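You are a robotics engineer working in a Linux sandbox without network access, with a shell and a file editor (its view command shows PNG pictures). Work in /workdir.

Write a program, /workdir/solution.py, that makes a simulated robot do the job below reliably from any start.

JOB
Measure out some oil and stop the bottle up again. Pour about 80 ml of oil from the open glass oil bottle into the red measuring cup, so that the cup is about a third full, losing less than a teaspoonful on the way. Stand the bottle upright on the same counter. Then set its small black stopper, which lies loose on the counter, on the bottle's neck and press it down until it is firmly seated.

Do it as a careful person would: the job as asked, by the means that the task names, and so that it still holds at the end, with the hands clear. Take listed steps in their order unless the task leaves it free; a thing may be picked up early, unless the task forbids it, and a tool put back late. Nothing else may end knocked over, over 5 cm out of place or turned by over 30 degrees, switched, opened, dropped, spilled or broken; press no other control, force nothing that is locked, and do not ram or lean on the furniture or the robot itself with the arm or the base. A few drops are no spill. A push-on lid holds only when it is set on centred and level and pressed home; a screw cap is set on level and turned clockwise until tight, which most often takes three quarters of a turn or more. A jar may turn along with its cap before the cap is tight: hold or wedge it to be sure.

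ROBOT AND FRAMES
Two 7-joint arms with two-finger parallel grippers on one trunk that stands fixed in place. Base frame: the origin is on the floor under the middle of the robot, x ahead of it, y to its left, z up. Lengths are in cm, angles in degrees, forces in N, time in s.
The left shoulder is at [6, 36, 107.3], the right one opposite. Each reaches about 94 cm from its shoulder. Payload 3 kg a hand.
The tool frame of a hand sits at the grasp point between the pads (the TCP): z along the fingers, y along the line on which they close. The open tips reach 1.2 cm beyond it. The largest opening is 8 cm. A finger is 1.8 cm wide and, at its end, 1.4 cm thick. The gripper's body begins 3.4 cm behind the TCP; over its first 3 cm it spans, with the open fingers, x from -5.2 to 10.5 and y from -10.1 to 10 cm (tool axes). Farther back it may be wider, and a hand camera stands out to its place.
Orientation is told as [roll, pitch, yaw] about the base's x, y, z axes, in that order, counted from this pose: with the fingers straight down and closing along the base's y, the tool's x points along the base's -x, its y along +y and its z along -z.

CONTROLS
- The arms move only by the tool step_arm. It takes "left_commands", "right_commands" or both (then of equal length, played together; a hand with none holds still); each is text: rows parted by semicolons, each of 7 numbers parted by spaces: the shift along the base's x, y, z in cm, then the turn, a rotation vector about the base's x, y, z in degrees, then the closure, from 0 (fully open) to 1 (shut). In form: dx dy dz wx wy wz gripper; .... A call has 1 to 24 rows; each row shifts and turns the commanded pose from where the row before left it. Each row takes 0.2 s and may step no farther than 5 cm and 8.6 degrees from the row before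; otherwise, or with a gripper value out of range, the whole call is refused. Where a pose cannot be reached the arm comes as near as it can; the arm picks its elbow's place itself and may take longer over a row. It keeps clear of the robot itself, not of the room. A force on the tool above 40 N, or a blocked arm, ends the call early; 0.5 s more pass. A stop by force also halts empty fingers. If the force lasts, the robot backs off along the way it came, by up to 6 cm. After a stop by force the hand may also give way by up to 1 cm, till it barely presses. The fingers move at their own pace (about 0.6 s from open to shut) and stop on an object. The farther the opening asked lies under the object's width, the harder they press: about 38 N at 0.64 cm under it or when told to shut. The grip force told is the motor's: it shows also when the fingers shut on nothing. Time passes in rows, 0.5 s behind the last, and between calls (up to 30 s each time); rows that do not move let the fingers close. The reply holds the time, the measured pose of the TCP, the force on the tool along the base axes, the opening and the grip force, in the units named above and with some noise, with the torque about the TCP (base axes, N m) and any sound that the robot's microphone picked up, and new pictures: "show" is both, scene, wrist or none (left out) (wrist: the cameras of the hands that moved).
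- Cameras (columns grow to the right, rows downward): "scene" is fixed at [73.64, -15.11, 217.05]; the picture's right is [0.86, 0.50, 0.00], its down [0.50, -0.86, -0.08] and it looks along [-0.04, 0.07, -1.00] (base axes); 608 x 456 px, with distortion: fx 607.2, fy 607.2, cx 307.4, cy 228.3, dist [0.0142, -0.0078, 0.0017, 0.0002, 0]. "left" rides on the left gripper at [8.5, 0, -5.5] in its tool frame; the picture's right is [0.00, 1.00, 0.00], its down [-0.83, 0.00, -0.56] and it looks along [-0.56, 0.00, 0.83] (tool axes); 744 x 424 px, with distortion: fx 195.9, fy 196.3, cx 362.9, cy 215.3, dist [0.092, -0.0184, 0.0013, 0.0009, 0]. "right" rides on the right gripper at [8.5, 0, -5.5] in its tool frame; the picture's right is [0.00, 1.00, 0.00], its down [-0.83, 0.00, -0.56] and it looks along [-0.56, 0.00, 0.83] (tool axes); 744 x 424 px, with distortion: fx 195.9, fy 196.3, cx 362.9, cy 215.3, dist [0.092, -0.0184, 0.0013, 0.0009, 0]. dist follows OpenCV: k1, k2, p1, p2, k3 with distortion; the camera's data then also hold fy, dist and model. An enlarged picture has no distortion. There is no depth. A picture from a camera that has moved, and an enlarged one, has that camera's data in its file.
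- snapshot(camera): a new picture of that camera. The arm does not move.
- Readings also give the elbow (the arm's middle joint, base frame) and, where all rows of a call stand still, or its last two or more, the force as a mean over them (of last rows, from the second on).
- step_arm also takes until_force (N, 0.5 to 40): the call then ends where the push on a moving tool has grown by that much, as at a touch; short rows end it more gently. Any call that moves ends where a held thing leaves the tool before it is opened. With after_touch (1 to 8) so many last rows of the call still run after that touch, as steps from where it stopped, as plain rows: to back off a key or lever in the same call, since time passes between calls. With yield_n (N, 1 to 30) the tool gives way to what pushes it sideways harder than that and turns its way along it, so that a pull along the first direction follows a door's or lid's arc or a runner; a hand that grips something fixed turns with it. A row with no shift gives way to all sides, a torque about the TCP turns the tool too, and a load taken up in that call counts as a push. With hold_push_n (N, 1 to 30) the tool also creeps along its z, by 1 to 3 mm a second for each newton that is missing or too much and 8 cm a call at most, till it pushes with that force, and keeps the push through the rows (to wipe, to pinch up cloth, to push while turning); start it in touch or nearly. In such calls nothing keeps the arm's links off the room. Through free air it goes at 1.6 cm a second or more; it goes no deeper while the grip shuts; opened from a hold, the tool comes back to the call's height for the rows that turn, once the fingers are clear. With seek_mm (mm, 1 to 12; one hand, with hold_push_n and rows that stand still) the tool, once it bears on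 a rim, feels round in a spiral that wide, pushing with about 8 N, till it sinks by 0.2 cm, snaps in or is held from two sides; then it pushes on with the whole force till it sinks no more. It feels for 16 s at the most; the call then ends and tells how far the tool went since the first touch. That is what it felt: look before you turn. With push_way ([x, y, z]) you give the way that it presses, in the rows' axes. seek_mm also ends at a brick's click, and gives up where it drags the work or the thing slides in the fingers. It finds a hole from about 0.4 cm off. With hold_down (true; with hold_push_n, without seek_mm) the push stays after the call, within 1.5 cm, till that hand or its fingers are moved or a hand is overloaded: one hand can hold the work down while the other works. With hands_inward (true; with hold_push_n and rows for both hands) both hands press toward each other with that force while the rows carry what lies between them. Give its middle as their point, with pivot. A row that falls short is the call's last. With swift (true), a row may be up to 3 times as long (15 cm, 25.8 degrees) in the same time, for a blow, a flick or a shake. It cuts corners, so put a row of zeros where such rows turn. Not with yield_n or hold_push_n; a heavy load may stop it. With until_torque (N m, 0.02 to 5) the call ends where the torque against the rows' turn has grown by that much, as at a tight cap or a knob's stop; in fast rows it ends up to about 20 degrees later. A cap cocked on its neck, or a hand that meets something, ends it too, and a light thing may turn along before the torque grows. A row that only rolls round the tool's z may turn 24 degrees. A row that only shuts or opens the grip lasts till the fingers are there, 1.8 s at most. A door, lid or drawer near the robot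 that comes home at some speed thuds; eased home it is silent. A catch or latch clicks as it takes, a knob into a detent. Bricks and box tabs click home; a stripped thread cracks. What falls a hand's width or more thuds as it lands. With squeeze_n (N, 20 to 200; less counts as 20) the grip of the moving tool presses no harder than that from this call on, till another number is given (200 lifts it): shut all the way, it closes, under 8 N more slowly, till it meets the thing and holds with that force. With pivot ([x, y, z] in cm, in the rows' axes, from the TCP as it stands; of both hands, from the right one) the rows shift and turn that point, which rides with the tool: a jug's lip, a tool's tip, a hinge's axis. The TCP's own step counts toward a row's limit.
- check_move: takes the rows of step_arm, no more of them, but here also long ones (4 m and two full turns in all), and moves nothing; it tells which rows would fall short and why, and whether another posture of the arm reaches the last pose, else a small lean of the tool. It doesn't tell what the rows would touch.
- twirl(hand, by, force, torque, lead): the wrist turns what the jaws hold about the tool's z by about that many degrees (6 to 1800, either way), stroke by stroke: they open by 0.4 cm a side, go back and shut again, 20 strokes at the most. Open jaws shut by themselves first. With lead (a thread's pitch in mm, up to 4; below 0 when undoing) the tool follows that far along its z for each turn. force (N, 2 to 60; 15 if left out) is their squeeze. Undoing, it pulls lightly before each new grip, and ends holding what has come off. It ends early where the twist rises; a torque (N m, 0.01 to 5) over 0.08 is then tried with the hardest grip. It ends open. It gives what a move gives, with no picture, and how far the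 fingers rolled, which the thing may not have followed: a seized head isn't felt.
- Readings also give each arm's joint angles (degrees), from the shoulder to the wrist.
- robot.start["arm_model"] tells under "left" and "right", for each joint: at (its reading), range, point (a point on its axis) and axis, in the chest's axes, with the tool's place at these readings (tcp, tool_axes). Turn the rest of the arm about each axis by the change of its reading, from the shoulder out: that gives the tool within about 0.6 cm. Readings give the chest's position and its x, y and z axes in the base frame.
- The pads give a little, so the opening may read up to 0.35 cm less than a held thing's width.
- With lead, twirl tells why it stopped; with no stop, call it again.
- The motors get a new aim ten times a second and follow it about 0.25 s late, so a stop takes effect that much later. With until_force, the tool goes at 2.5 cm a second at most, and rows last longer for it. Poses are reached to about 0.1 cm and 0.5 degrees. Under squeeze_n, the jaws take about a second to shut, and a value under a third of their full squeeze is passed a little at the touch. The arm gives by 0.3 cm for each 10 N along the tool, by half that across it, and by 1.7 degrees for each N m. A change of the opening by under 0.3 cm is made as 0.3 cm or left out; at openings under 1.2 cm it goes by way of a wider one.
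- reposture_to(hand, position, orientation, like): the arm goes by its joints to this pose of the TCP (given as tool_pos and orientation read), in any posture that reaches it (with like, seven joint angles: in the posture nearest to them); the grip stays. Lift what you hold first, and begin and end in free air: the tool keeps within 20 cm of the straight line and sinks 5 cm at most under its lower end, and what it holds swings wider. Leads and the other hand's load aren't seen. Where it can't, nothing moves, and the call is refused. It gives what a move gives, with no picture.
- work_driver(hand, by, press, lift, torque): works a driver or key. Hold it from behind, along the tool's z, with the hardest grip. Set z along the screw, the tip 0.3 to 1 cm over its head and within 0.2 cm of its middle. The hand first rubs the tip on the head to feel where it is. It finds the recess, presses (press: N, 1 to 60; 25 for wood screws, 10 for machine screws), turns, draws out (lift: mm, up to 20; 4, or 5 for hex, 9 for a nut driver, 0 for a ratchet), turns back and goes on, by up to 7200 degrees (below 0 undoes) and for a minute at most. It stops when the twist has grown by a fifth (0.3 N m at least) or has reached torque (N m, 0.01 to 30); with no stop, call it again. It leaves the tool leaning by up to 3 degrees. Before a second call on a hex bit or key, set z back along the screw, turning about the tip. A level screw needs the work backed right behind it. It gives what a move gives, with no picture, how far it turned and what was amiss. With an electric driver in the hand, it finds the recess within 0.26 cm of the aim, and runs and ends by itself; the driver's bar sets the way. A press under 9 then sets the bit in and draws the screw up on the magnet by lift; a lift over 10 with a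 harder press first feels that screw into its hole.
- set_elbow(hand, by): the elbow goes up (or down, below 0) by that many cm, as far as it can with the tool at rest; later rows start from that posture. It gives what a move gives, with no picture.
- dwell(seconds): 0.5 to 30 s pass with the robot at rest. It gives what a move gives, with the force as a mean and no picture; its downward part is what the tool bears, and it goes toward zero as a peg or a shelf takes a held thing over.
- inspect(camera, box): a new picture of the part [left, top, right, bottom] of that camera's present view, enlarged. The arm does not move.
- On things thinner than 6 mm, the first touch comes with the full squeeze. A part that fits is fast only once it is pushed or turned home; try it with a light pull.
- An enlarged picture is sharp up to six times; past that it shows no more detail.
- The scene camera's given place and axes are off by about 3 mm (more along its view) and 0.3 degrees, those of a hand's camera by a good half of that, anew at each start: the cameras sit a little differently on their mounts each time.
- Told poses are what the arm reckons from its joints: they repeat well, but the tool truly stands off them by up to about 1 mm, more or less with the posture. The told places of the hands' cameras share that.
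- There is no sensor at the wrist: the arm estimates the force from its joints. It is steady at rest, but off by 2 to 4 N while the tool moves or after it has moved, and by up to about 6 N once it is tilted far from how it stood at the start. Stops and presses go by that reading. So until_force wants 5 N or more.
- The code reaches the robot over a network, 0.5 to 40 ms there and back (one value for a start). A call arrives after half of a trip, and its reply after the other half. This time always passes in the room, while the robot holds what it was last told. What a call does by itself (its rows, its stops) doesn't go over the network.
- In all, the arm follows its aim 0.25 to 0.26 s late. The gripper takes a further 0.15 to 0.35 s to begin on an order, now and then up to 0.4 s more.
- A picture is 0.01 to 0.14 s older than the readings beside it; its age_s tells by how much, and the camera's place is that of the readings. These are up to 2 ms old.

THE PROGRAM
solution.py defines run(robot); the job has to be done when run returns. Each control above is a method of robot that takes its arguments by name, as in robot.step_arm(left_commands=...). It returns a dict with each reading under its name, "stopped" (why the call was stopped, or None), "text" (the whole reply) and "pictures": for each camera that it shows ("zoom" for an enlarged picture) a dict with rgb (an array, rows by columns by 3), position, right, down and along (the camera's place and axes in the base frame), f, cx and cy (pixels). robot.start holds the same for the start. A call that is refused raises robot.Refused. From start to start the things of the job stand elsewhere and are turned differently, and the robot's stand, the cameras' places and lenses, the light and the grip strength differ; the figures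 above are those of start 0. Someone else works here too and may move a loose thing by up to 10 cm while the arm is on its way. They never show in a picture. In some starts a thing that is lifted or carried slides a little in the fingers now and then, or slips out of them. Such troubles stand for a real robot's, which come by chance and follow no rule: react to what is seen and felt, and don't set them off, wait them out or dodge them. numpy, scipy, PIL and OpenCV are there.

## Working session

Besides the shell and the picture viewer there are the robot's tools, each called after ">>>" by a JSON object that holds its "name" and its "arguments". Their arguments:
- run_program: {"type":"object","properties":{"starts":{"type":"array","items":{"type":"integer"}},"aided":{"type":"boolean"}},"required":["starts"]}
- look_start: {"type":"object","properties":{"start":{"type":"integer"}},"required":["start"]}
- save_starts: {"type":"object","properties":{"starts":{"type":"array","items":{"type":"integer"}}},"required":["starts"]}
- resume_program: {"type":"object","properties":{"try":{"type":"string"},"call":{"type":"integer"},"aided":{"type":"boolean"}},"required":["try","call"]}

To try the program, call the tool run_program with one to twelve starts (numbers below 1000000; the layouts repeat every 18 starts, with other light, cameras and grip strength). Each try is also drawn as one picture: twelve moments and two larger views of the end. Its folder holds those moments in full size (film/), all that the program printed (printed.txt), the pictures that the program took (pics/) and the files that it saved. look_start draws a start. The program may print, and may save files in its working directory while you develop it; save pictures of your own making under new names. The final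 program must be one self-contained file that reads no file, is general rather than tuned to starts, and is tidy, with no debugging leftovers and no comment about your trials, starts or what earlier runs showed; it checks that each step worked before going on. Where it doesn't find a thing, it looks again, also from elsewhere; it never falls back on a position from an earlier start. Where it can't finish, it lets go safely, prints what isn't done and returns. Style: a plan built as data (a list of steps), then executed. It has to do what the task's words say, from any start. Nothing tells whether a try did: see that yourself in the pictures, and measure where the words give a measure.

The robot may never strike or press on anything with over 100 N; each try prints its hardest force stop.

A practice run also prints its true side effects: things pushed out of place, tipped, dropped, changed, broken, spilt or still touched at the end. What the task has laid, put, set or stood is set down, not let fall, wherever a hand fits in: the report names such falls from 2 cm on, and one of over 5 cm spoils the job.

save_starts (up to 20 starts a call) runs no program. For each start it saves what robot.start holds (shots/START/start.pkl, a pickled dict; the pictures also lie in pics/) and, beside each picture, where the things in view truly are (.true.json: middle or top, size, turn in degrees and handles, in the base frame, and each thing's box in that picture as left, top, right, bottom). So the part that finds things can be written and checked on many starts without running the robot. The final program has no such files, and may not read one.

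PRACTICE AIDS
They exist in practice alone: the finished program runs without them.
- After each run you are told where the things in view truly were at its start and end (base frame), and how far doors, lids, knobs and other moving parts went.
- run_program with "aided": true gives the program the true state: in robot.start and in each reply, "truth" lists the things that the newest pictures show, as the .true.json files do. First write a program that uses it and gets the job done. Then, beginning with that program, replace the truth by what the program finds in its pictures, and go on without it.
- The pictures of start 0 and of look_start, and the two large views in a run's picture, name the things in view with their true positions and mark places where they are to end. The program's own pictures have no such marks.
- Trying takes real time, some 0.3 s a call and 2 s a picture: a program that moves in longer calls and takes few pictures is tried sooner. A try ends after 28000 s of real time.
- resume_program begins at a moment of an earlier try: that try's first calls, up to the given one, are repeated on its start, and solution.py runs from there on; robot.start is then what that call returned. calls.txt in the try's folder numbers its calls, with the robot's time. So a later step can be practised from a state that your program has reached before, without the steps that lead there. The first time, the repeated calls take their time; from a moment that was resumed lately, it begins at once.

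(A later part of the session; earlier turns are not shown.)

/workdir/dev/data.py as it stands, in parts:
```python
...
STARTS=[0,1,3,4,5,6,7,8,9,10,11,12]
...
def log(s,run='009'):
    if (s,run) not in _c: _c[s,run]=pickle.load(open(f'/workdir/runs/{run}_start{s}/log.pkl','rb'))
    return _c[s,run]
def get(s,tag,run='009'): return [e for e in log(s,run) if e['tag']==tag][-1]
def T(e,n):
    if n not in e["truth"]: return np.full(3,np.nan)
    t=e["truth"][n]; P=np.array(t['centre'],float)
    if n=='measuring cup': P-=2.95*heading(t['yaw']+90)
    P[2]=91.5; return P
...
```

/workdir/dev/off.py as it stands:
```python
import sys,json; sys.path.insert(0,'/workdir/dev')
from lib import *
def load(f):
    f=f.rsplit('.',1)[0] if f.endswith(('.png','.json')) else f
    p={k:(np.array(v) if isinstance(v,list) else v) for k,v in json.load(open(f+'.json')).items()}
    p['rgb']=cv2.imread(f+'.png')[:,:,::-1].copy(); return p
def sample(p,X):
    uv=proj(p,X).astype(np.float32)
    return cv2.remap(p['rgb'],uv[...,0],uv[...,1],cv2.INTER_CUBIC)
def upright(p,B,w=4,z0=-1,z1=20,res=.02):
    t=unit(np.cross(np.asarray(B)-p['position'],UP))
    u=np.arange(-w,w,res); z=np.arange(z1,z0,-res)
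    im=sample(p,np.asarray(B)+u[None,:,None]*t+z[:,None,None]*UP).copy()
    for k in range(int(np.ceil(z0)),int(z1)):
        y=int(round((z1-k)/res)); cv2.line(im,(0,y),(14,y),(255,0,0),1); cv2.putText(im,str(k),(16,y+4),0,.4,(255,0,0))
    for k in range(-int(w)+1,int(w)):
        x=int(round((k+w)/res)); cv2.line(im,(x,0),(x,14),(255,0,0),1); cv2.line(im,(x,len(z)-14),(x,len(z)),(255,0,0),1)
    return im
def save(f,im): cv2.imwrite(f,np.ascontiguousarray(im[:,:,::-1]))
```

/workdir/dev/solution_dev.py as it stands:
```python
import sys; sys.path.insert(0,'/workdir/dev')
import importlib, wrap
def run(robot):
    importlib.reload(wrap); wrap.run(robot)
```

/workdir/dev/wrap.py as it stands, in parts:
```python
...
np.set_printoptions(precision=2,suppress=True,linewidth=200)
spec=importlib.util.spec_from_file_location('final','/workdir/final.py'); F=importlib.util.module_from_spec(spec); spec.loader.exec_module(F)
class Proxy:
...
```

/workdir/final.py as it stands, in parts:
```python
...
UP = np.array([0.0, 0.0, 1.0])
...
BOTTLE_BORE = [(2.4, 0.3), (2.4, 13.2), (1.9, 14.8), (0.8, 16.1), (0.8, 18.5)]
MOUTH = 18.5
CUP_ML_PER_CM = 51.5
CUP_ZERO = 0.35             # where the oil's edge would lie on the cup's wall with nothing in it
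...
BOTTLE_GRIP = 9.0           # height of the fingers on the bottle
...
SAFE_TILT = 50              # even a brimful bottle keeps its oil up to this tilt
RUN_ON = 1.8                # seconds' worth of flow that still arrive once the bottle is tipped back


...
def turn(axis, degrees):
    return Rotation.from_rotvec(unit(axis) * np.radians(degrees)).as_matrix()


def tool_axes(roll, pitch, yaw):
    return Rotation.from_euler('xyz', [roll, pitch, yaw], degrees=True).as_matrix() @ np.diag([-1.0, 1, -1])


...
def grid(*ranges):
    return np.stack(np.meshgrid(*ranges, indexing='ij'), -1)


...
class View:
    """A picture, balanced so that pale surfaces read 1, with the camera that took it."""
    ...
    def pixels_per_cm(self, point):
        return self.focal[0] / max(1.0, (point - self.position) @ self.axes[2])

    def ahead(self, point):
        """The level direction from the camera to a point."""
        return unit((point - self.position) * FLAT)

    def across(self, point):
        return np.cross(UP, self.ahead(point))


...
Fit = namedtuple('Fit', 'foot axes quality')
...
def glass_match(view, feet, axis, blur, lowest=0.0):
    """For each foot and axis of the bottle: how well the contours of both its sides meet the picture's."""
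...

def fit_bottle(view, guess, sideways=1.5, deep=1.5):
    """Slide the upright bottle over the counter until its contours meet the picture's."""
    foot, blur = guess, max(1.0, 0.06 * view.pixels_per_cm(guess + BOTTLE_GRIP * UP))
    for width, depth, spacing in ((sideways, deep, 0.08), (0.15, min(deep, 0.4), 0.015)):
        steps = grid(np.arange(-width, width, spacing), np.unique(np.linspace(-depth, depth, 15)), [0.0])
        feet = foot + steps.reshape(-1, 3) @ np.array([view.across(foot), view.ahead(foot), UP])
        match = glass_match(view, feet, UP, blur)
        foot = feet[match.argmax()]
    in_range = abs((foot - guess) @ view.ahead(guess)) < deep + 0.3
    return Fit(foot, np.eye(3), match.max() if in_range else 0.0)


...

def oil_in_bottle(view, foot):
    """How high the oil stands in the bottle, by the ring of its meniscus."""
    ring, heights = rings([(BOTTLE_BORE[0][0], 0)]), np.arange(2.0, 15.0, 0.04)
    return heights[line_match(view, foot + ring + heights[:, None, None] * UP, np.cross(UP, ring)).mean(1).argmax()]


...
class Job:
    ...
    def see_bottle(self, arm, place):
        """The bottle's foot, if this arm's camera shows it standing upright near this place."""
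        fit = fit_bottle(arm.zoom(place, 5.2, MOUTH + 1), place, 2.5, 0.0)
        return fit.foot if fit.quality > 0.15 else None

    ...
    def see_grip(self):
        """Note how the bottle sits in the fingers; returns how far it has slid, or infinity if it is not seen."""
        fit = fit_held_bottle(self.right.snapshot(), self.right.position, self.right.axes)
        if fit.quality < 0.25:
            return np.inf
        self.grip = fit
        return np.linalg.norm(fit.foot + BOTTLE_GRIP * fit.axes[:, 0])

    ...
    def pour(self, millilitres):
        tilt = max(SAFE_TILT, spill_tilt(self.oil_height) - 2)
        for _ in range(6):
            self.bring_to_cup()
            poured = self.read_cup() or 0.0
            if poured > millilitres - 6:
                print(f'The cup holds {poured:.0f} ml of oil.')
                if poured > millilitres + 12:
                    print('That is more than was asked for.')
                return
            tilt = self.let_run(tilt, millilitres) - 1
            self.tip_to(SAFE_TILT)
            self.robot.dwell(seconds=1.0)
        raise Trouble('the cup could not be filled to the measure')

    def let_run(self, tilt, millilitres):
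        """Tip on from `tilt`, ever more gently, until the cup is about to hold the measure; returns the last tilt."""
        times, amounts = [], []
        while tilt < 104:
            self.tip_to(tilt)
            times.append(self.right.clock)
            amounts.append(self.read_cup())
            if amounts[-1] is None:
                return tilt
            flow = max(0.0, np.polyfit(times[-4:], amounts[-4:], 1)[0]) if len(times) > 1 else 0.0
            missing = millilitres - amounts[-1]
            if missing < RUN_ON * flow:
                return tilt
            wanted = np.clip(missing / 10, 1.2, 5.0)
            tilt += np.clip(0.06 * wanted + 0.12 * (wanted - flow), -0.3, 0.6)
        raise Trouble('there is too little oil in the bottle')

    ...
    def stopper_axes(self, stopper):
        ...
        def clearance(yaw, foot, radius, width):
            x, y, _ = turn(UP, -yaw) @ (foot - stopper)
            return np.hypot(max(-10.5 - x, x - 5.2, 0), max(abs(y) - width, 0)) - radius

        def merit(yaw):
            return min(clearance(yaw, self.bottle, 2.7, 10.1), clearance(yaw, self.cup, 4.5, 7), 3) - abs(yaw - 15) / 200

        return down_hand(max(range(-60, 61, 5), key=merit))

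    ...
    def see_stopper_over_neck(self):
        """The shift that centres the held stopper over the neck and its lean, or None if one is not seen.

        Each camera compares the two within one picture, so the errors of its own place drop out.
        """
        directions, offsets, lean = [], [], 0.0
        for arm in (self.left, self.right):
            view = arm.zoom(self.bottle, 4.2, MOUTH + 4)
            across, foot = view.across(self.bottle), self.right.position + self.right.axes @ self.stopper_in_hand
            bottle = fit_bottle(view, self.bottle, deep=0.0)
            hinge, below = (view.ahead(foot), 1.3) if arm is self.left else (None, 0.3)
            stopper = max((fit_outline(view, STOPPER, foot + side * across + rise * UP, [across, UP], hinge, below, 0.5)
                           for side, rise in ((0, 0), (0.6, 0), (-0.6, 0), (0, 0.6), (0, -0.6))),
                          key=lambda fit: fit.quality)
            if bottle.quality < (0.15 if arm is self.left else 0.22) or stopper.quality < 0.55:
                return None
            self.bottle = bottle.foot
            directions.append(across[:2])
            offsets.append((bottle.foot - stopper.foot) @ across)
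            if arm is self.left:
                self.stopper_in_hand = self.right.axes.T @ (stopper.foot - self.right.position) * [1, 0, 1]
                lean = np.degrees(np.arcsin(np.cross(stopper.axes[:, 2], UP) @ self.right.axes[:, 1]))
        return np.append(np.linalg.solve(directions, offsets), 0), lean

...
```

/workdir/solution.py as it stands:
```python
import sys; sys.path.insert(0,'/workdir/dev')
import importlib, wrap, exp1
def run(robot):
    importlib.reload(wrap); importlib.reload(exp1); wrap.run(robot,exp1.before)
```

```bash
cd /workdir; python - <<'E'
s=open('final.py').read()
def rep(a,b,n=1):
    global s
    assert s.count(a)==n,(a,s.count(a))
    s=s.replace(a,b)
a=s.index('def fit_bottle('); b=s.index('def oil_in_bottle(')
s=s[:a]+'''def fit_bottle(view, guess, sideways=1.5, deep=0.0, high=0.0):
    """Shift the upright bottle, by up to so much each way, until its contours meet the picture's."""
    foot, blur = guess, max(1.0, 0.06 * view.pixels_per_cm(guess + BOTTLE_GRIP * UP))
    for width, limit, spacing in ((sideways, np.inf, 0.08), (0.15, 0.4, 0.015)):
        others = (np.unique(np.linspace(-1, 1, 15) * min(span, limit)) for span in (deep, high))
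        steps = grid(np.arange(-width, width, spacing), *others).reshape(-1, 3)
        feet = foot + steps @ np.array([view.across(foot), view.ahead(foot), UP])
        match = glass_match(view, feet, UP, blur)
        foot = feet[match.argmax()]
    in_range = abs((foot - guess) @ view.ahead(guess)) < deep + 0.3
    return Fit(foot, np.eye(3), match.max() if in_range else 0.0)


def fit_held_bottle(view, position, axes):
    """How the bottle sits in the frame of the hand that holds it and takes the picture."""
    def pose(shoulder, side, depth, lean):
        axis = np.stack([np.cos(lean), np.zeros_like(lean), np.sin(lean)], -1)
        return np.stack([shoulder, side, depth + shoulder * np.tan(lean)], -1) - SHOULDER * axis, axis

    best = np.array([SHOULDER - BOTTLE_GRIP - 2.5, 0, 0, 0])
    for spans, counts, blur, lowest in (((4, 0.35, 1.2, 0.24), (33, 13, 9, 7), 2.0, 11),
                                        ((0.4, 0.06, 0.6, 0.12), (7, 5, 9, 9), 1.4, 9),
                                        ((0.1, 0.03, 0.15, 0.03), (5, 5, 5, 5), 1.0, 9)):
        trials = best + grid(*(np.linspace(-span, span, count) for span, count in zip(spans, counts))).reshape(-1, 4)
        foot, axis = pose(*trials.T)
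        match = glass_match(view, position + foot @ axes.T, axis @ axes.T, blur, lowest)
        best = trials[match.argmax()]
    return Fit(pose(*best)[0] * [1, 0, 1], turn(np.array([0, 1, 0]), -np.degrees(best[3])), match.max())


'''+s[b:]
rep('''MOUTH = 18.5
''','''SHOULDER, MOUTH = 14.9, 18.5
''')
rep('''place, 2.5, 0.0)''','''place, 2.5)''')
rep('''            bottle = fit_bottle(view, self.bottle, deep=0.0)
            hinge''','''            bottle = fit_bottle(view, self.bottle, high=0.7 if arm is self.left else 0.0)
            hinge''')
rep('''fit_bottle(view, self.bottle, deep=0.0)''','''fit_bottle(view, self.bottle)''')
rep('''RUN_ON = 1.8                # seconds' worth of flow that still arrive once the bottle is tipped back
''','''UNSETTLED = 7.0             # millilitres that show in the cup only once the stream has ended
RUN_ON = 1.0                # seconds' worth of flow that still arrive while the bottle is tipped back
''')
rep('''if poured > millilitres - 6:''','''if poured > millilitres - UNSETTLED - 1:''')
rep('''missing = millilitres - amounts[-1]''','''missing = millilitres - UNSETTLED - amounts[-1]''')
rep('''np.clip(missing / 10, 1.2, 5.0)''','''np.clip(missing / 7, 1.6, 5.0)''')
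rep('''        def merit(yaw):
            return min(clearance(yaw, self.bottle, 2.7, 10.1), clearance(yaw, self.cup, 4.5, 7), 3) - abs(yaw - 15) / 200
''','''        def merit(yaw):
            room = min(clearance(yaw, self.bottle, 2.7, 10.1), clearance(yaw, self.cup, 4.5, 7), 3)
            return room - abs(yaw - 15) / 200
''')
open('final.py','w').write(s)
E
cp dev/solution_dev.py solution.py
cat > t8.py <<'E'
import sys,glob; sys.path.insert(0,'dev')
from data import *
import final as F, time
rng=np.random.default_rng(0)
S=[get(s,t) for s in STARTS for t in ('lift','tilted','back')]
for d in sorted(glob.glob('runs/012*')): S+=[e for e in pickle.load(open(d+'/log.pkl','rb')) if 'see_grip' in e['tag']]
for amp in (0,1):
    E=[]
    for e in S:
        r=e['read']; A=F.tool_axes(*r['right_orientation']); P=np.array(r['right_tool_pos']); c=np.array(e['truth']['oil bottle']['centre'])
        A2=A@F.turn(np.array([0,1,0]),amp*rng.uniform(-12,12)); P2=P+A2@[rng.uniform(-.5,4),0,rng.uniform(-.6,.6)]*amp
        t0=time.time(); f=F.fit_held_bottle(F.View(e['pic']),P2,A2); dt=time.time()-t0
        ax=A2@f.axes[:,0]; m=P2+A2@f.foot+18.5*ax
        E.append([*(A.T@(m-c-9.25*A[:,0])),np.degrees((A.T@ax)[2]),f.quality])
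    E=np.array(E); print('%.1fs'%dt,'bad',(np.abs(E[:,0])>1).sum(),'\n mean',E.mean(0),'\n sd  ',E.std(0),'\n min ',E.min(0),'\n max ',E.max(0)); print(np.round(E[:,3]).astype(int))
E=[]
for s in STARTS:
    e=get(s,'neckL'); v=F.View(e['pic']); P=T(e,'oil bottle'); f=F.fit_bottle(v,P+[0,0,rng.uniform(-.5,.5)],high=.7); E.append([f.foot[2]-91.5,f.quality])
print(np.array(E).T)
E
python t8.py
```

```text
0.9s bad 1 
 mean [0.   0.   0.2  0.37 0.42] 
 sd   [0.23 0.04 0.47 2.82 0.05] 
 min  [-1.06 -0.07 -0.39 -4.58  0.29] 
 max  [ 0.39  0.1   2.18 12.78  0.5 ]
[ 0  1  0  0  0  1 -1  3  0 -1  2 -3 -1 -3  0  4  5  0  0  5 -1 -1  0 -5  6  0  1  1  3 -2  0  1  1  7  1  0 -1 -2  0  0  4 -3 -1 -2  0 -1  0 -1  0 13 -4  0 -4 -1]Traceback (most recent call last):
  File "/workdir/t8.py", line 12, in <module>
    t0=time.time(); f=F.fit_held_bottle(F.View(e['pic']),P2,A2); dt=time.time()-t0
                      ~~~~~~~~~~~~~~~~~^^^^^^^^^^^^^^^^^^^^^^^^
  File "/workdir/final.py", line 329, in fit_held_bottle
    match = glass_match(view, position + foot @ axes.T, axis @ axes.T, blur, lowest)
  File "/workdir/final.py", line 301, in glass_match
    return np.average(match, axis=0, weights=np.abs(cosine[..., 0]) < 0.9)
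           ~~~~~~~~~~^^^^^^^^^^^^^^^^^^^^^^^^^^^^^^^^^^^^^^^^^^^^^^^^^^^^^
    raise ZeroDivisionError(
        "Weights sum to zero, can't be normalized")
ZeroDivisionError: Weights sum to zero, can't be normalized
```

```bash
cd /workdir; python - <<'E'
s=open('final.py').read()
s=s.replace('''    return np.average(match, axis=0, weights=np.abs(cosine[..., 0]) < 0.9)''','''    shows = np.abs(cosine[..., 0]) < 0.9
    return (match * shows).sum(0) / (shows.sum(0) + 1)''')
open('final.py','w').write(s)
E
cat > t8.py <<'E'
import sys,glob; sys.path.insert(0,'dev')
from data import *
import final as F, time
from final import grid,glass_match,Fit,MOUTH,SHOULDER,BOTTLE_GRIP,turn
from multiprocessing import Pool
def fit(view, position, axes, stages, pl, pd):
    def pose(shoulder, side, depth, lean):
        axis = np.stack([np.cos(lean), np.zeros_like(lean), np.sin(lean)], -1)
        return np.stack([shoulder, side, depth + shoulder * np.tan(lean)], -1) - SHOULDER * axis, axis
    best = np.array([SHOULDER - BOTTLE_GRIP - 2.5, 0, 0, 0])
    for spans, counts, blur, lowest in stages:
        trials = best + grid(*(np.linspace(-span, span, count) for span, count in zip(spans, counts))).reshape(-1, 4)
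        foot, axis = pose(*trials.T)
        match = glass_match(view, position + foot @ axes.T, axis @ axes.T, blur, lowest)
        best = trials[(match-pl*(trials[:,3]/.1)**2-pd*trials[:,2]**2).argmax()]
    return Fit(pose(*best)[0] * [1, 0, 1], turn(np.array([0, 1, 0]), -np.degrees(best[3])), match.max())
S=[get(s,t) for s in STARTS for t in ('lift','tilted','back')]
for d in sorted(glob.glob('runs/012*')): S+=[e for e in pickle.load(open(d+'/log.pkl','rb')) if 'see_grip' in e['tag']]
def test(a):
    lo,pl,pd=a
    st=(((4, 0.35, 1.0, 0.2), (33, 13, 7, 7), 2.0, lo[0]),((0.4, 0.06, 0.45, 0.09), (7, 5, 9, 9), 1.4, lo[1]),((0.1, 0.03, 0.15, 0.03), (5, 5, 5, 5), 1.0, lo[1]))
    o=str(a); rng=np.random.default_rng(0)
    for amp in (0,1):
        E=[]
        for e in S:
            r=e['read']; A=F.tool_axes(*r['right_orientation']); P=np.array(r['right_tool_pos']); c=np.array(e['truth']['oil bottle']['centre'])
            A2=A@F.turn(np.array([0,1,0]),amp*rng.uniform(-9,9)); P2=P+A2@[rng.uniform(-.5,3),0,rng.uniform(-.5,.5)]*amp
            f=fit(F.View(e['pic']),P2,A2,st,pl,pd)
            ax=A2@f.axes[:,0]; m=P2+A2@f.foot+18.5*ax
            E.append([*(A.T@(m-c-9.25*A[:,0])),np.degrees((A.T@ax)[2]),f.quality])
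        E=np.array(E); o+=f' | rms {np.sqrt((E[:,[0,2,3]]**2).mean(0))} max {np.abs(E[:,[0,2,3]]).max(0)} q {E[:,4].min():.2f}'
    return o
import os; print(os.cpu_count())
with Pool(min(8,os.cpu_count())) as p:
    for o in p.imap(test,[(lo,pl,pd) for lo in((11,9),(9,5)) for pl,pd in((.005,.03),(.015,.03),(.015,.08),(.03,.08))]): print(o,flush=True)
E
timeout 570 python t8.py
```

```text
2
((11, 9), 0.005, 0.03) | rms [0.24 0.44 1.94] max [1.06 1.48 5.91] q 0.28 | rms [0.22 0.33 2.15] max [1.05 0.94 7.51] q 0.30
((11, 9), 0.015, 0.03) | rms [0.23 0.42 1.58] max [1.06 1.48 5.53] q 0.34 | rms [0.22 0.34 1.99] max [1.05 0.94 8.23] q 0.28
((11, 9), 0.015, 0.08) | rms [0.23 0.41 1.56] max [1.05 1.52 5.53] q 0.34 | rms [0.21 0.31 2.12] max [1.05 0.91 8.23] q 0.27
((11, 9), 0.03, 0.08) | rms [0.23 0.39 1.44] max [1.05 1.42 5.1 ] q 0.34 | rms [0.72 0.35 2.33] max [5.06 0.91 8.23] q 0.28
((9, 5), 0.005, 0.03) | rms [0.58 0.33 1.51] max [4.03 1.48 4.67] q 0.29 | rms [0.22 0.28 1.09] max [1.07 0.74 3.53] q 0.34
((9, 5), 0.015, 0.03) | rms [0.2  0.31 1.41] max [0.52 1.48 4.67] q 0.35 | rms [0.17 0.27 1.28] max [0.37 0.65 3.63] q 0.34
((9, 5), 0.015, 0.08) | rms [0.18 0.3  1.06] max [0.4  1.32 3.82] q 0.35 | rms [1.08 0.33 2.85] max [ 5.17  1.13 11.93] q 0.27
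((9, 5), 0.03, 0.08) | rms [0.18 0.3  1.07] max [0.4  1.32 3.82] q 0.35 | rms [0.93 0.34 2.75] max [ 5.17  1.13 11.93] q 0.30
```

```bash
cd /workdir; python - <<'E'
s=open('final.py').read()
a=s.index('    best = np.array([SHOULDER'); b=s.index('    return Fit(pose(*best)[0]')
s=s[:a]+'''    best = np.array([SHOULDER - BOTTLE_GRIP - 1.6, 0, 0, 0])
    for spans, counts, blur, lowest in (((2.75, 0.35, 1.0, 0.2), (23, 13, 7, 7), 2.0, 9),
                                        ((0.4, 0.06, 0.45, 0.09), (7, 5, 9, 9), 1.4, 5),
                                        ((0.1, 0.03, 0.15, 0.03), (5, 5, 5, 5), 1.0, 5)):
        trials = best + grid(*(np.linspace(-span, span, count) for span, count in zip(spans, counts))).reshape(-1, 4)
        foot, axis = pose(*trials.T)
        match = glass_match(view, position + foot @ axes.T, axis @ axes.T, blur, lowest)
        unlikely = 0.03 * trials[:, 2] ** 2 + 1.5 * trials[:, 3] ** 2
        best = trials[(match - unlikely).argmax()]
'''+s[b:]
s=s.replace('''        if fit.quality < 0.25:
            return np.inf''','''        if fit.quality < 0.25 or self.right.opening < 4.9:
            return np.inf''')
open('final.py','w').write(s)
E
cat > t8.py <<'E'
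import sys,glob; sys.path.insert(0,'dev')
from data import *
import final as F, time
rng=np.random.default_rng(0)
S=[get(s,t) for s in STARTS for t in ('lift','tilted','back')]
for d in sorted(glob.glob('runs/012*')): S+=[e for e in pickle.load(open(d+'/log.pkl','rb')) if 'see_grip' in e['tag']]
for amp in (0,1):
    E=[]
    for e in S:
        r=e['read']; A=F.tool_axes(*r['right_orientation']); P=np.array(r['right_tool_pos']); c=np.array(e['truth']['oil bottle']['centre'])
        A2=A@F.turn(np.array([0,1,0]),amp*rng.uniform(-10,10)); P2=P+A2@[rng.uniform(-.5,3.5),0,rng.uniform(-.6,.6)]*amp
        t0=time.time(); f=F.fit_held_bottle(F.View(e['pic']),P2,A2); dt=time.time()-t0
        ax=A2@f.axes[:,0]; m=P2+A2@f.foot+18.5*ax
        E.append([*(A.T@(m-c-9.25*A[:,0])),np.degrees((A.T@ax)[2]),f.quality])
    E=np.array(E); print('%.1fs'%dt,'bad',(np.abs(E[:,0])>1).sum(),'\n mean',E.mean(0),'\n sd  ',E.std(0),'\n min ',E.min(0),'\n max ',E.max(0))
E=[]
for s in STARTS:
    e=get(s,'neckL'); v=F.View(e['pic']); P=T(e,'oil bottle'); f=F.fit_bottle(v,P+[0,0,rng.uniform(-.5,.5)],high=.7); E.append([f.foot[2]-91.5,f.quality])
print(np.array(E).T)
E
python t8.py
cat > rep.py <<'E'
import sys,glob,re,pickle,os; sys.path.insert(0,'dev')
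import numpy as np
for d in sorted(sum((glob.glob(f'runs/{r}_start*') for r in sys.argv[1:]),[])):
    t=open(d+'/trace.txt').read(); L=t.splitlines()
    g=lambda p:re.findall(p,t)
    reads=[x for x in g(r'read_cup \[\d+\] (\S+)')]
    f=lambda x:x if x=='None' else '%.0f'%float(x)
    print(d[5:],'h',[round(float(x),1) for x in g(r'oil_in_bottle \[\d+\] (\S+)')][-1:],'tilt',[round(float(x),1) for x in g(r'let_run \[\d+\] (\S+)')],'n',len(reads),'ml',' '.join(map(f,reads[-5:])),'| grip',[round(float(x),1) for x in g(r'see_grip \[\d+\] (\S+)')],'srch',len(g('likely_places')),'looks',len(g('see_stopper_over_neck')),'steps',len(g('STEP')),g(r'snap|thud'))
E
```

```text
0.7s bad 0 
 mean [ 0.02  0.    0.12 -0.02  0.43] 
 sd   [0.18 0.04 0.31 1.24 0.04] 
 min  [-0.42 -0.07 -0.39 -3.82  0.35] 
 max  [0.4  0.1  1.42 4.67 0.5 ]
0.6s bad 1 
 mean [ 0.01  0.    0.08 -0.31  0.43] 
 sd   [0.22 0.04 0.31 1.73 0.05] 
 min  [-1.09 -0.07 -0.51 -6.97  0.3 ] 
 max  [0.38 0.1  1.39 4.73 0.5 ]
[[ 0.15  0.19  0.28 -0.13  0.16 -0.17 -0.27 -0.7  -0.19 -0.12  0.16 -0.17]
 [ 0.34  0.45  0.29  0.31  0.38  0.34  0.4   0.29  0.35  0.39  0.26  0.41]]
```

>>> {"name": "run_program", "arguments": {"starts": [2012,2013,2014,2015,2016,2017,2018,2019,2020,2021,2022,2023], "aided": true}}

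```text
start 2012: the program ran to its end; ended at 129 s after 168 calls; force stops 0; side effects: none; picture: runs/013_start2012/film.png
truly, at the start (base frame, cm): oil bottle middle [88.3, -17.6, 100.7], turned -71.0 degrees; measuring cup middle [73.7, 8.9, 94.0], turned -105.0 degrees; right counter top [85.0, -30.0, 91.5], turned -90.0 degrees; oil bottle stopper middle [63.0, -4.0, 92.6], turned -90.0 degrees; small cup middle [76.0, -0.5, 93.8], turned -90.0 degrees
truly, at the end (base frame, cm): oil bottle middle [79.7, -14.3, 100.7], turned -71.0 degrees; measuring cup middle [73.7, 8.9, 94.0], turned -105.0 degrees; right counter top [85.0, -30.0, 91.5], turned -90.0 degrees; pepper mill top middle [88.5, 9.7, 102.7], turned to -0.0 degrees (shut 0.0, open 360.0); oil bottle stopper middle [79.7, -14.3, 111.1], turned -103.0 degrees; salt mill top middle [88.2, 3.6, 102.7], turned to -0.0 degrees (shut 0.0, open 360.0); pepper mill middle [88.5, 9.7, 95.9], turned -90.0 degrees; small cup middle [76.0, -0.5, 93.8], turned -90.0 degrees; canister lid middle [95.3, -0.4, 110.1], turned -90.0 degrees; salt mill middle [88.2, 3.6, 95.9], turned -90.0 degrees; ladle middle [104.8, 3.7, 102.7], turned 82.0 degrees; steel canister middle [95.3, -0.4, 100.5], turned -90.0 degrees
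truly, parts that move: pepper mill top turns from 0 (shut) to 360 (open) degrees: -0 at the start, -0 to -0 on the way, -0 at the end; salt mill top turns from 0 (shut) to 360 (open) degrees: -0 at the start, -0 to -0 on the way, -0 at the end; front right burner knob turns from 0 (shut) to 270 (open) degrees: 0 at the start, 0 to 0 on the way, 0 at the end; toaster cancel button slides from 0 (shut) to 2 (open) mm: -0 at the start, -0 to -0 on the way, -0 at the end
The cup holds 78 ml of oil.
The oil is measured out and the bottle is stopped up.

start 2013: the program ran to its end; ended at 110 s after 145 calls; force stops 0; side effects: oil bottle/cap is still touched; picture: runs/013_start2013/film.png
truly, at the start (base frame, cm): oil bottle middle [72.1, -11.1, 100.7], turned 0.0 degrees; measuring cup middle [85.2, 13.9, 94.0], turned -105.0 degrees; right counter top [95.0, -25.0, 91.5], turned -90.0 degrees; oil bottle stopper middle [74.5, 1.0, 92.6], turned -90.0 degrees
truly, at the end (base frame, cm): oil bottle middle [76.6, -9.4, 100.7], turned 0.0 degrees; measuring cup middle [85.2, 13.9, 94.0], turned -105.0 degrees; right counter top [95.0, -25.0, 91.5], turned -90.0 degrees; oil bottle stopper middle [73.8, 0.6, 109.4], turned -90.0 degrees; small cup middle [87.5, 4.5, 93.8], turned -90.0 degrees; salt mill top middle [99.7, 8.6, 102.7], turned to -0.0 degrees (shut 0.0, open 360.0); salt mill middle [99.7, 8.6, 95.9], turned -90.0 degrees; pepper mill top middle [100.0, 14.7, 102.7], turned to -0.0 degrees (shut 0.0, open 360.0); pepper mill middle [100.0, 14.7, 95.9], turned -90.0 degrees; canister lid middle [106.8, 4.6, 110.1], turned -90.0 degrees; steel canister middle [106.8, 4.6, 100.5], turned -90.0 degrees; tea towel middle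 [91.0, -27.9, 91.8], its own corners [[74.3, -16.4, 91.6], [74.5, -16.9, 91.8], [75.2, -16.8, 91.9], [75.6, -16.8, 92.1]], 27% lying open; garlic bulb middle [110.8, -3.0, 96.7], turned -90.0 degrees; ladle middle [116.3, 8.7, 102.7], turned 82.0 degrees; cooking spoon middle [116.2, 5.3, 104.7], turned 144.0 degrees; mortar middle [111.5, -5.5, 96.0], turned -90.0 degrees
truly, parts that move: pepper mill top turns from 0 (shut) to 360 (open) degrees: -0 at the start, -0 to -0 on the way, -0 at the end; salt mill top turns from 0 (shut) to 360 (open) degrees: -0 at the start, -0 to -0 on the way, -0 at the end; front right burner knob turns from 0 (shut) to 270 (open) degrees: 0 at the start, 0 to 0 on the way, 0 at the end
The cup holds 77 ml of oil.
Could not take the stopper: the right arm cannot reach [ 74.   1. 115.].
Could not get clear: the right arm cannot reach [ 74.   1. 115.].
Not done: take the stopper; set the stopper on the neck; press the stopper home; let go of the stopper; see that the bottle stands stopped up.

start 2014: the program ran to its end; ended at 130 s after 160 calls; force stops 0; side effects: none; picture: runs/013_start2014/film.png
truly, at the start (base frame, cm): oil bottle middle [72.1, -17.0, 100.7], turned -23.0 degrees; measuring cup middle [71.6, 11.0, 94.0], turned -97.0 degrees; right counter top [85.0, -30.0, 91.5], turned -90.0 degrees; oil bottle stopper middle [61.6, -4.0, 92.6], turned -90.0 degrees; pepper mill top middle [87.1, 9.7, 102.7], turned to -0.0 degrees (shut 0.0, open 360.0); salt mill top middle [86.8, 3.6, 102.7], turned to -0.0 degrees (shut 0.0, open 360.0)
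truly, at the end (base frame, cm): oil bottle middle [72.6, -14.2, 100.7], turned -23.0 degrees; measuring cup middle [71.6, 11.0, 94.0], turned -97.0 degrees; right counter top [85.0, -30.0, 91.5], turned -90.0 degrees; oil bottle stopper middle [72.6, -14.2, 111.1], turned -72.0 degrees; pepper mill top middle [87.1, 9.7, 102.7], turned to -0.0 degrees (shut 0.0, open 360.0); salt mill top middle [86.8, 3.6, 102.7], turned to -0.0 degrees (shut 0.0, open 360.0); pepper mill middle [87.1, 9.7, 95.9], turned -90.0 degrees; small cup middle [74.6, -0.5, 93.8], turned -90.0 degrees; canister lid middle [93.9, -0.4, 110.1], turned -90.0 degrees; salt mill middle [86.8, 3.6, 95.9], turned -90.0 degrees; ladle middle [103.5, 3.7, 102.7], turned 82.0 degrees; steel canister middle [93.9, -0.4, 100.5], turned -90.0 degrees
truly, parts that move: pepper mill top turns from 0 (shut) to 360 (open) degrees: -0 at the start, -0 to -0 on the way, -0 at the end; salt mill top turns from 0 (shut) to 360 (open) degrees: -0 at the start, -0 to -0 on the way, -0 at the end
The cup holds 79 ml of oil.
The oil is measured out and the bottle is stopped up.

start 2015: the program ran to its end; ended at 130 s after 169 calls; force stops 0; side effects: none; picture: runs/013_start2015/film.png
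truly, at the start (base frame, cm): oil bottle middle [80.0, -14.0, 100.7], turned -94.0 degrees; measuring cup middle [71.8, 8.9, 94.0], turned -105.0 degrees; right counter top [85.0, -30.0, 91.5], turned -90.0 degrees; oil bottle stopper middle [61.1, -4.0, 92.6], turned -90.0 degrees
truly, at the end (base frame, cm): oil bottle middle [79.9, -14.0, 100.7], turned -82.0 degrees; measuring cup middle [71.8, 8.9, 94.0], turned -105.0 degrees; right counter top [85.0, -30.0, 91.5], turned -90.0 degrees; pepper mill top middle [86.6, 9.7, 102.7], turned to -0.0 degrees (shut 0.0, open 360.0); salt mill top middle [86.3, 3.6, 102.7], turned to -0.0 degrees (shut 0.0, open 360.0); oil bottle stopper middle [79.9, -14.0, 111.1], turned -99.0 degrees; pepper mill middle [86.6, 9.7, 95.9], turned -90.0 degrees; small cup middle [74.1, -0.5, 93.8], turned -90.0 degrees; canister lid middle [93.4, -0.4, 110.1], turned -90.0 degrees; salt mill middle [86.3, 3.6, 95.9], turned -90.0 degrees; ladle middle [102.9, 3.7, 102.7], turned 82.0 degrees; steel canister middle [93.4, -0.4, 100.5], turned -90.0 degrees; wooden spoon middle [105.0, 5.8, 105.0], turned -151.0 degrees
truly, parts that move: pepper mill top turns from 0 (shut) to 360 (open) degrees: -0 at the start, -0 to -0 on the way, -0 at the end; salt mill top turns from 0 (shut) to 360 (open) degrees: -0 at the start, -0 to -0 on the way, -0 at the end
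The cup holds 79 ml of oil.
The oil is measured out and the bottle is stopped up.

start 2016: the program ran to its end; ended at 131 s after 158 calls; force stops 0; side effects: none; picture: runs/013_start2016/film.png
truly, at the start (base frame, cm): oil bottle middle [74.1, -15.1, 100.7], turned 68.0 degrees; measuring cup middle [82.1, 8.9, 94.0], turned -105.0 degrees; right counter top [95.0, -30.0, 91.5], turned -90.0 degrees; oil bottle stopper middle [71.4, -4.0, 92.6], turned -90.0 degrees; small cup middle [84.4, -0.5, 93.8], turned -90.0 degrees
truly, at the end (base frame, cm): oil bottle middle [76.9, -14.3, 100.7], turned 72.0 degrees; measuring cup middle [82.1, 8.9, 94.0], turned -105.0 degrees; right counter top [95.0, -30.0, 91.5], turned -90.0 degrees; oil bottle stopper middle [76.9, -14.3, 111.1], turned -33.0 degrees; pepper mill top middle [96.9, 9.7, 102.7], turned to -0.0 degrees (shut 0.0, open 360.0); salt mill top middle [96.6, 3.6, 102.7], turned to -0.0 degrees (shut 0.0, open 360.0); small cup middle [84.4, -0.5, 93.8], turned -90.0 degrees; pepper mill middle [96.9, 9.7, 95.9], turned -90.0 degrees
truly, parts that move: pepper mill top turns from 0 (shut) to 360 (open) degrees: -0 at the start, -0 to -0 on the way, -0 at the end; salt mill top turns from 0 (shut) to 360 (open) degrees: -0 at the start, -0 to -0 on the way, -0 at the end
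The cup holds 76 ml of oil.
The oil is measured out and the bottle is stopped up.

start 2017: the program ran to its end; ended at 129 s after 161 calls; force stops 0; side effects: none; picture: runs/013_start2017/film.png
truly, at the start (base frame, cm): oil bottle middle [78.1, -16.3, 100.7], turned -131.0 degrees; measuring cup middle [76.9, 3.9, 94.0], turned -105.0 degrees; right counter top [90.0, -35.0, 91.5], turned -90.0 degrees; oil bottle stopper middle [66.2, -9.0, 92.6], turned -90.0 degrees; pepper mill top middle [91.7, 4.7, 102.7], turned to -0.0 degrees (shut 0.0, open 360.0)
truly, at the end (base frame, cm): oil bottle middle [78.9, -16.3, 100.7], turned -134.0 degrees; measuring cup middle [76.9, 3.9, 94.0], turned -105.0 degrees; right counter top [90.0, -35.0, 91.5], turned -90.0 degrees; oil bottle stopper middle [78.9, -16.3, 111.1], turned -65.0 degrees; pepper mill top middle [91.7, 4.7, 102.7], turned to -0.0 degrees (shut 0.0, open 360.0); salt mill top middle [91.4, -1.4, 102.7], turned to -0.0 degrees (shut 0.0, open 360.0); pepper mill middle [91.7, 4.7, 95.9], turned -90.0 degrees; small cup middle [79.2, -5.5, 93.8], turned -90.0 degrees; salt mill middle [91.4, -1.4, 95.9], turned -90.0 degrees
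truly, parts that move: pepper mill top turns from 0 (shut) to 360 (open) degrees: -0 at the start, -0 to -0 on the way, -0 at the end; salt mill top turns from 0 (shut) to 360 (open) degrees: -0 at the start, -0 to -0 on the way, -0 at the end
The cup holds 77 ml of oil.
The oil is measured out and the bottle is stopped up.

start 2018: the program ran to its end; ended at 35 s after 34 calls; force stops 0; side effects: none; picture: runs/013_start2018/film.png
truly, at the start (base frame, cm): oil bottle middle [78.5, -14.5, 100.7], turned -140.0 degrees; measuring cup middle [77.2, 11.5, 94.0], turned 90.0 degrees; right counter top [90.0, -30.0, 91.5], turned -90.0 degrees; oil bottle stopper middle [69.2, -4.0, 92.6], turned -90.0 degrees
truly, at the end (base frame, cm): oil bottle middle [79.4, -14.6, 100.7], turned -133.0 degrees; measuring cup middle [77.2, 11.5, 94.0], turned 90.0 degrees; right counter top [90.0, -30.0, 91.5], turned -90.0 degrees; pepper mill top middle [94.7, 9.7, 102.7], turned to -0.0 degrees (shut 0.0, open 360.0); pepper mill middle [94.7, 9.7, 95.9], turned -90.0 degrees; salt mill top middle [94.4, 3.6, 102.7], turned to -0.0 degrees (shut 0.0, open 360.0); salt mill middle [94.4, 3.6, 95.9], turned -90.0 degrees; small cup middle [82.2, -0.5, 93.8], turned -90.0 degrees; canister lid middle [101.5, -0.4, 110.1], turned -90.0 degrees; ladle middle [111.0, 3.7, 102.7], turned 82.0 degrees; steel canister middle [101.5, -0.4, 100.5], turned -90.0 degrees; oil bottle stopper middle [69.2, -4.0, 92.6], turned -90.0 degrees; wooden spoon middle [113.1, 5.8, 105.0], turned -151.0 degrees; front right burner knob middle [117.3, 22.9, 110.8], turned to 0.0 degrees (shut 0.0, open 270.0); cooking spoon middle [110.9, 0.3, 104.7], turned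 144.0 degrees; skimmer middle [115.7, 6.0, 105.4], turned -141.0 degrees
truly, parts that move: pepper mill top turns from 0 (shut) to 360 (open) degrees: -0 at the start, -0 to -0 on the way, -0 at the end; salt mill top turns from 0 (shut) to 360 (open) degrees: -0 at the start, -0 to -0 on the way, -0 at the end; front right burner knob turns from 0 (shut) to 270 (open) degrees: 0 at the start, 0 to 0 on the way, 0 at the end
Could not take the oil bottle: the right arm was stopped in row 6 (right hand): the held thing left the tool; the commanded pose is now the measured one.
Not done: take the oil bottle; pour 80 ml of oil into the cup; stand the bottle upright; take the stopper; set the stopper on the neck; press the stopper home; let go of the stopper; see that the bottle stands stopped up.

start 2019: the program ran to its end; ended at 126 s after 162 calls; force stops 0; side effects: none; picture: runs/013_start2019/film.png
truly, at the start (base frame, cm): oil bottle middle [71.7, -7.5, 100.7], turned 108.0 degrees; measuring cup middle [71.9, 16.1, 94.0], turned -94.0 degrees; right counter top [90.0, -25.0, 91.5], turned -90.0 degrees; pepper mill top middle [93.6, 14.7, 102.7], turned to -0.0 degrees (shut 0.0, open 360.0); salt mill top middle [93.3, 8.6, 102.7], turned to 0.0 degrees (shut 0.0, open 360.0); oil bottle stopper middle [68.1, 1.0, 92.6], turned -90.0 degrees; small cup middle [81.1, 4.5, 93.8], turned -90.0 degrees; pepper mill middle [93.6, 14.7, 95.9], turned -90.0 degrees; salt mill middle [93.3, 8.6, 95.9], turned -90.0 degrees; canister lid middle [100.4, 4.6, 110.1], turned -90.0 degrees
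truly, at the end (base frame, cm): oil bottle middle [72.1, -7.6, 100.7], turned 108.0 degrees; measuring cup middle [71.9, 16.1, 94.0], turned -94.0 degrees; right counter top [90.0, -25.0, 91.5], turned -90.0 degrees; oil bottle stopper middle [72.1, -7.6, 111.1], turned -32.0 degrees; pepper mill top middle [93.6, 14.7, 102.7], turned to -0.0 degrees (shut 0.0, open 360.0); salt mill top middle [93.3, 8.6, 102.7], turned to 0.0 degrees (shut 0.0, open 360.0); small cup middle [81.1, 4.5, 93.8], turned -90.0 degrees; pepper mill middle [93.6, 14.7, 95.9], turned -90.0 degrees; salt mill middle [93.3, 8.6, 95.9], turned -90.0 degrees; canister lid middle [100.4, 4.6, 110.1], turned -90.0 degrees
truly, parts that move: pepper mill top turns from 0 (shut) to 360 (open) degrees: -0 at the start, -0 to -0 on the way, -0 at the end; salt mill top turns from 0 (shut) to 360 (open) degrees: 0 at the start, 0 to 0 on the way, 0 at the end
The cup holds 77 ml of oil.
The oil is measured out and the bottle is stopped up.

start 2020: the program ran to its end; ended at 134 s after 160 calls; force stops 0; side effects: none; picture: runs/013_start2020/film.png
truly, at the start (base frame, cm): oil bottle middle [85.1, -11.3, 100.7], turned -132.0 degrees; measuring cup middle [72.6, 8.9, 94.0], turned -105.0 degrees; right counter top [85.0, -30.0, 91.5], turned -90.0 degrees; pepper mill top middle [87.4, 9.7, 102.7], turned to -0.0 degrees (shut 0.0, open 360.0); salt mill top middle [87.1, 3.6, 102.7], turned to -0.0 degrees (shut 0.0, open 360.0); oil bottle stopper middle [61.9, -4.0, 92.6], turned -90.0 degrees; small cup middle [74.9, -0.5, 93.8], turned -90.0 degrees; pepper mill middle [87.4, 9.7, 95.9], turned -90.0 degrees; canister lid middle [94.2, -0.4, 110.1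], turned -90.0 degrees; tea towel middle [81.0, -32.8, 91.8], its own corners [[64.3, -21.4, 91.6], [64.5, -21.9, 91.8], [65.1, -21.8, 91.9], [65.6, -21.8, 92.1]], 27% lying open; salt mill middle [87.1, 3.6, 95.9], turned -90.0 degrees
truly, at the end (base frame, cm): oil bottle middle [79.5, -12.9, 100.7], turned -132.0 degrees; measuring cup middle [72.6, 8.9, 94.0], turned -105.0 degrees; right counter top [85.0, -30.0, 91.5], turned -90.0 degrees; pepper mill top middle [87.4, 9.7, 102.7], turned to -0.0 degrees (shut 0.0, open 360.0); oil bottle stopper middle [79.5, -12.9, 111.1], turned -99.0 degrees; salt mill top middle [87.1, 3.6, 102.7], turned to -0.0 degrees (shut 0.0, open 360.0); pepper mill middle [87.4, 9.7, 95.9], turned -90.0 degrees; small cup middle [74.9, -0.5, 93.8], turned -90.0 degrees; canister lid middle [94.2, -0.4, 110.1], turned -90.0 degrees; salt mill middle [87.1, 3.6, 95.9], turned -90.0 degrees; ladle middle [103.7, 3.7, 102.7], turned 82.0 degrees; steel canister middle [94.2, -0.4, 100.5], turned -90.0 degrees
truly, parts that move: pepper mill top turns from 0 (shut) to 360 (open) degrees: -0 at the start, -0 to -0 on the way, -0 at the end; salt mill top turns from 0 (shut) to 360 (open) degrees: -0 at the start, -0 to -0 on the way, -0 at the end; front right burner knob turns from 0 (shut) to 270 (open) degrees: 0 at the start, 0 to 0 on the way, 0 at the end
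The cup holds 79 ml of oil.
The oil is measured out and the bottle is stopped up.

start 2021: the program ran to its end; ended at 128 s after 160 calls; force stops 0; side effects: none; picture: runs/013_start2021/film.png
truly, at the start (base frame, cm): oil bottle middle [79.8, -18.2, 100.7], turned 39.0 degrees; measuring cup middle [85.2, 3.9, 94.0], turned -105.0 degrees; right counter top [95.0, -35.0, 91.5], turned -90.0 degrees; oil bottle stopper middle [74.5, -9.0, 92.6], turned -90.0 degrees
truly, at the end (base frame, cm): oil bottle middle [79.8, -18.2, 100.7], turned 39.0 degrees; measuring cup middle [85.2, 3.9, 94.0], turned -105.0 degrees; right counter top [95.0, -35.0, 91.5], turned -90.0 degrees; oil bottle stopper middle [79.8, -18.2, 111.1], turned -21.0 degrees; pepper mill top middle [100.0, 4.7, 102.7], turned to -0.0 degrees (shut 0.0, open 360.0)
truly, parts that move: pepper mill top turns from 0 (shut) to 360 (open) degrees: -0 at the start, -0 to -0 on the way, -0 at the end; salt mill top turns from 0 (shut) to 360 (open) degrees: -0 at the start, -0 to -0 on the way, -0 at the end; front right burner knob turns from 0 (shut) to 270 (open) degrees: 0 at the start, 0 to 0 on the way, 0 at the end
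The cup holds 78 ml of oil.
The oil is measured out and the bottle is stopped up.

start 2022: the program ran to its end; ended at 137 s after 166 calls; force stops 0; side effects: none; picture: runs/013_start2022/film.png
truly, at the start (base frame, cm): oil bottle middle [93.1, -8.2, 100.7], turned 122.0 degrees; measuring cup middle [82.9, 13.9, 94.0], turned -105.0 degrees; right counter top [95.0, -25.0, 91.5], turned -90.0 degrees
truly, at the end (base frame, cm): oil bottle middle [78.2, -9.3, 100.7], turned 124.0 degrees; measuring cup middle [82.9, 13.9, 94.0], turned -105.0 degrees; right counter top [95.0, -25.0, 91.5], turned -90.0 degrees; oil bottle stopper middle [78.2, -9.3, 111.1], turned -27.0 degrees; pepper mill top middle [97.7, 14.7, 102.7], turned to -0.0 degrees (shut 0.0, open 360.0); small cup middle [85.2, 4.5, 93.8], turned -90.0 degrees; salt mill top middle [97.4, 8.6, 102.7], turned to -0.0 degrees (shut 0.0, open 360.0); pepper mill middle [97.7, 14.7, 95.9], turned -90.0 degrees; salt mill middle [97.4, 8.6, 95.9], turned -90.0 degrees
truly, parts that move: pepper mill top turns from 0 (shut) to 360 (open) degrees: -0 at the start, -0 to -0 on the way, -0 at the end; salt mill top turns from 0 (shut) to 360 (open) degrees: -0 at the start, -0 to -0 on the way, -0 at the end; front right burner knob turns from 0 (shut) to 270 (open) degrees: 0 at the start, 0 to 0 on the way, 0 at the end
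The cup holds 80 ml of oil.
The oil is measured out and the bottle is stopped up.

start 2023: the program ran to its end; ended at 38 s after 40 calls; force stops 0; side effects: oil bottle tipped; spilled 81 ml or g; something was spilt; picture: runs/013_start2023/film.png
truly, at the start (base frame, cm): oil bottle middle [88.5, -16.2, 100.7], turned -25.0 degrees; measuring cup middle [81.2, 9.7, 94.0], turned 85.0 degrees; right counter top [95.0, -30.0, 91.5], turned -90.0 degrees; oil bottle stopper middle [73.2, -4.0, 92.6], turned -90.0 degrees
truly, at the end (base frame, cm): oil bottle middle [75.8, -15.0, 94.2], turned -92.0 degrees; measuring cup middle [81.2, 9.7, 94.0], turned 85.0 degrees; right counter top [95.0, -30.0, 91.5], turned -90.0 degrees; pepper mill top middle [98.7, 9.7, 102.7], turned to -0.0 degrees (shut 0.0, open 360.0); salt mill top middle [98.4, 3.6, 102.7], turned to -0.0 degrees (shut 0.0, open 360.0); pepper mill middle [98.7, 9.7, 95.9], turned -90.0 degrees; small cup middle [86.2, -0.5, 93.8], turned -90.0 degrees; salt mill middle [98.4, 3.6, 95.9], turned -90.0 degrees; oil bottle stopper middle [73.2, -4.0, 92.6], turned -90.0 degrees; canister lid middle [105.5, -0.4, 110.1], turned -90.0 degrees; steel canister middle [105.5, -0.4, 100.5], turned -90.0 degrees; ladle middle [115.0, 3.7, 102.7], turned 82.0 degrees; wooden spoon middle [117.1, 5.8, 105.0], turned -151.0 degrees; cooking spoon middle [114.9, 0.3, 104.7], turned 144.0 degrees; skimmer middle [119.7, 6.0, 105.4], turned -141.0 degrees; front right burner knob middle [122.3, 22.9, 110.8], turned to 0.0 degrees (shut 0.0, open 270.0)
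truly, parts that move: pepper mill top turns from 0 (shut) to 360 (open) degrees: -0 at the start, -0 to -0 on the way, -0 at the end; salt mill top turns from 0 (shut) to 360 (open) degrees: -0 at the start, -0 to -0 on the way, -0 at the end; front right burner knob turns from 0 (shut) to 270 (open) degrees: 0 at the start, 0 to 0 on the way, 0 at the end
Could not take the oil bottle: the right arm was stopped in row 6 (right hand): the held thing left the tool; the commanded pose is now the measured one.
Not done: take the oil bottle; pour 80 ml of oil into the cup; stand the bottle upright; take the stopper; set the stopper on the neck; press the stopper home; let go of the stopper; see that the bottle stands stopped up.
```

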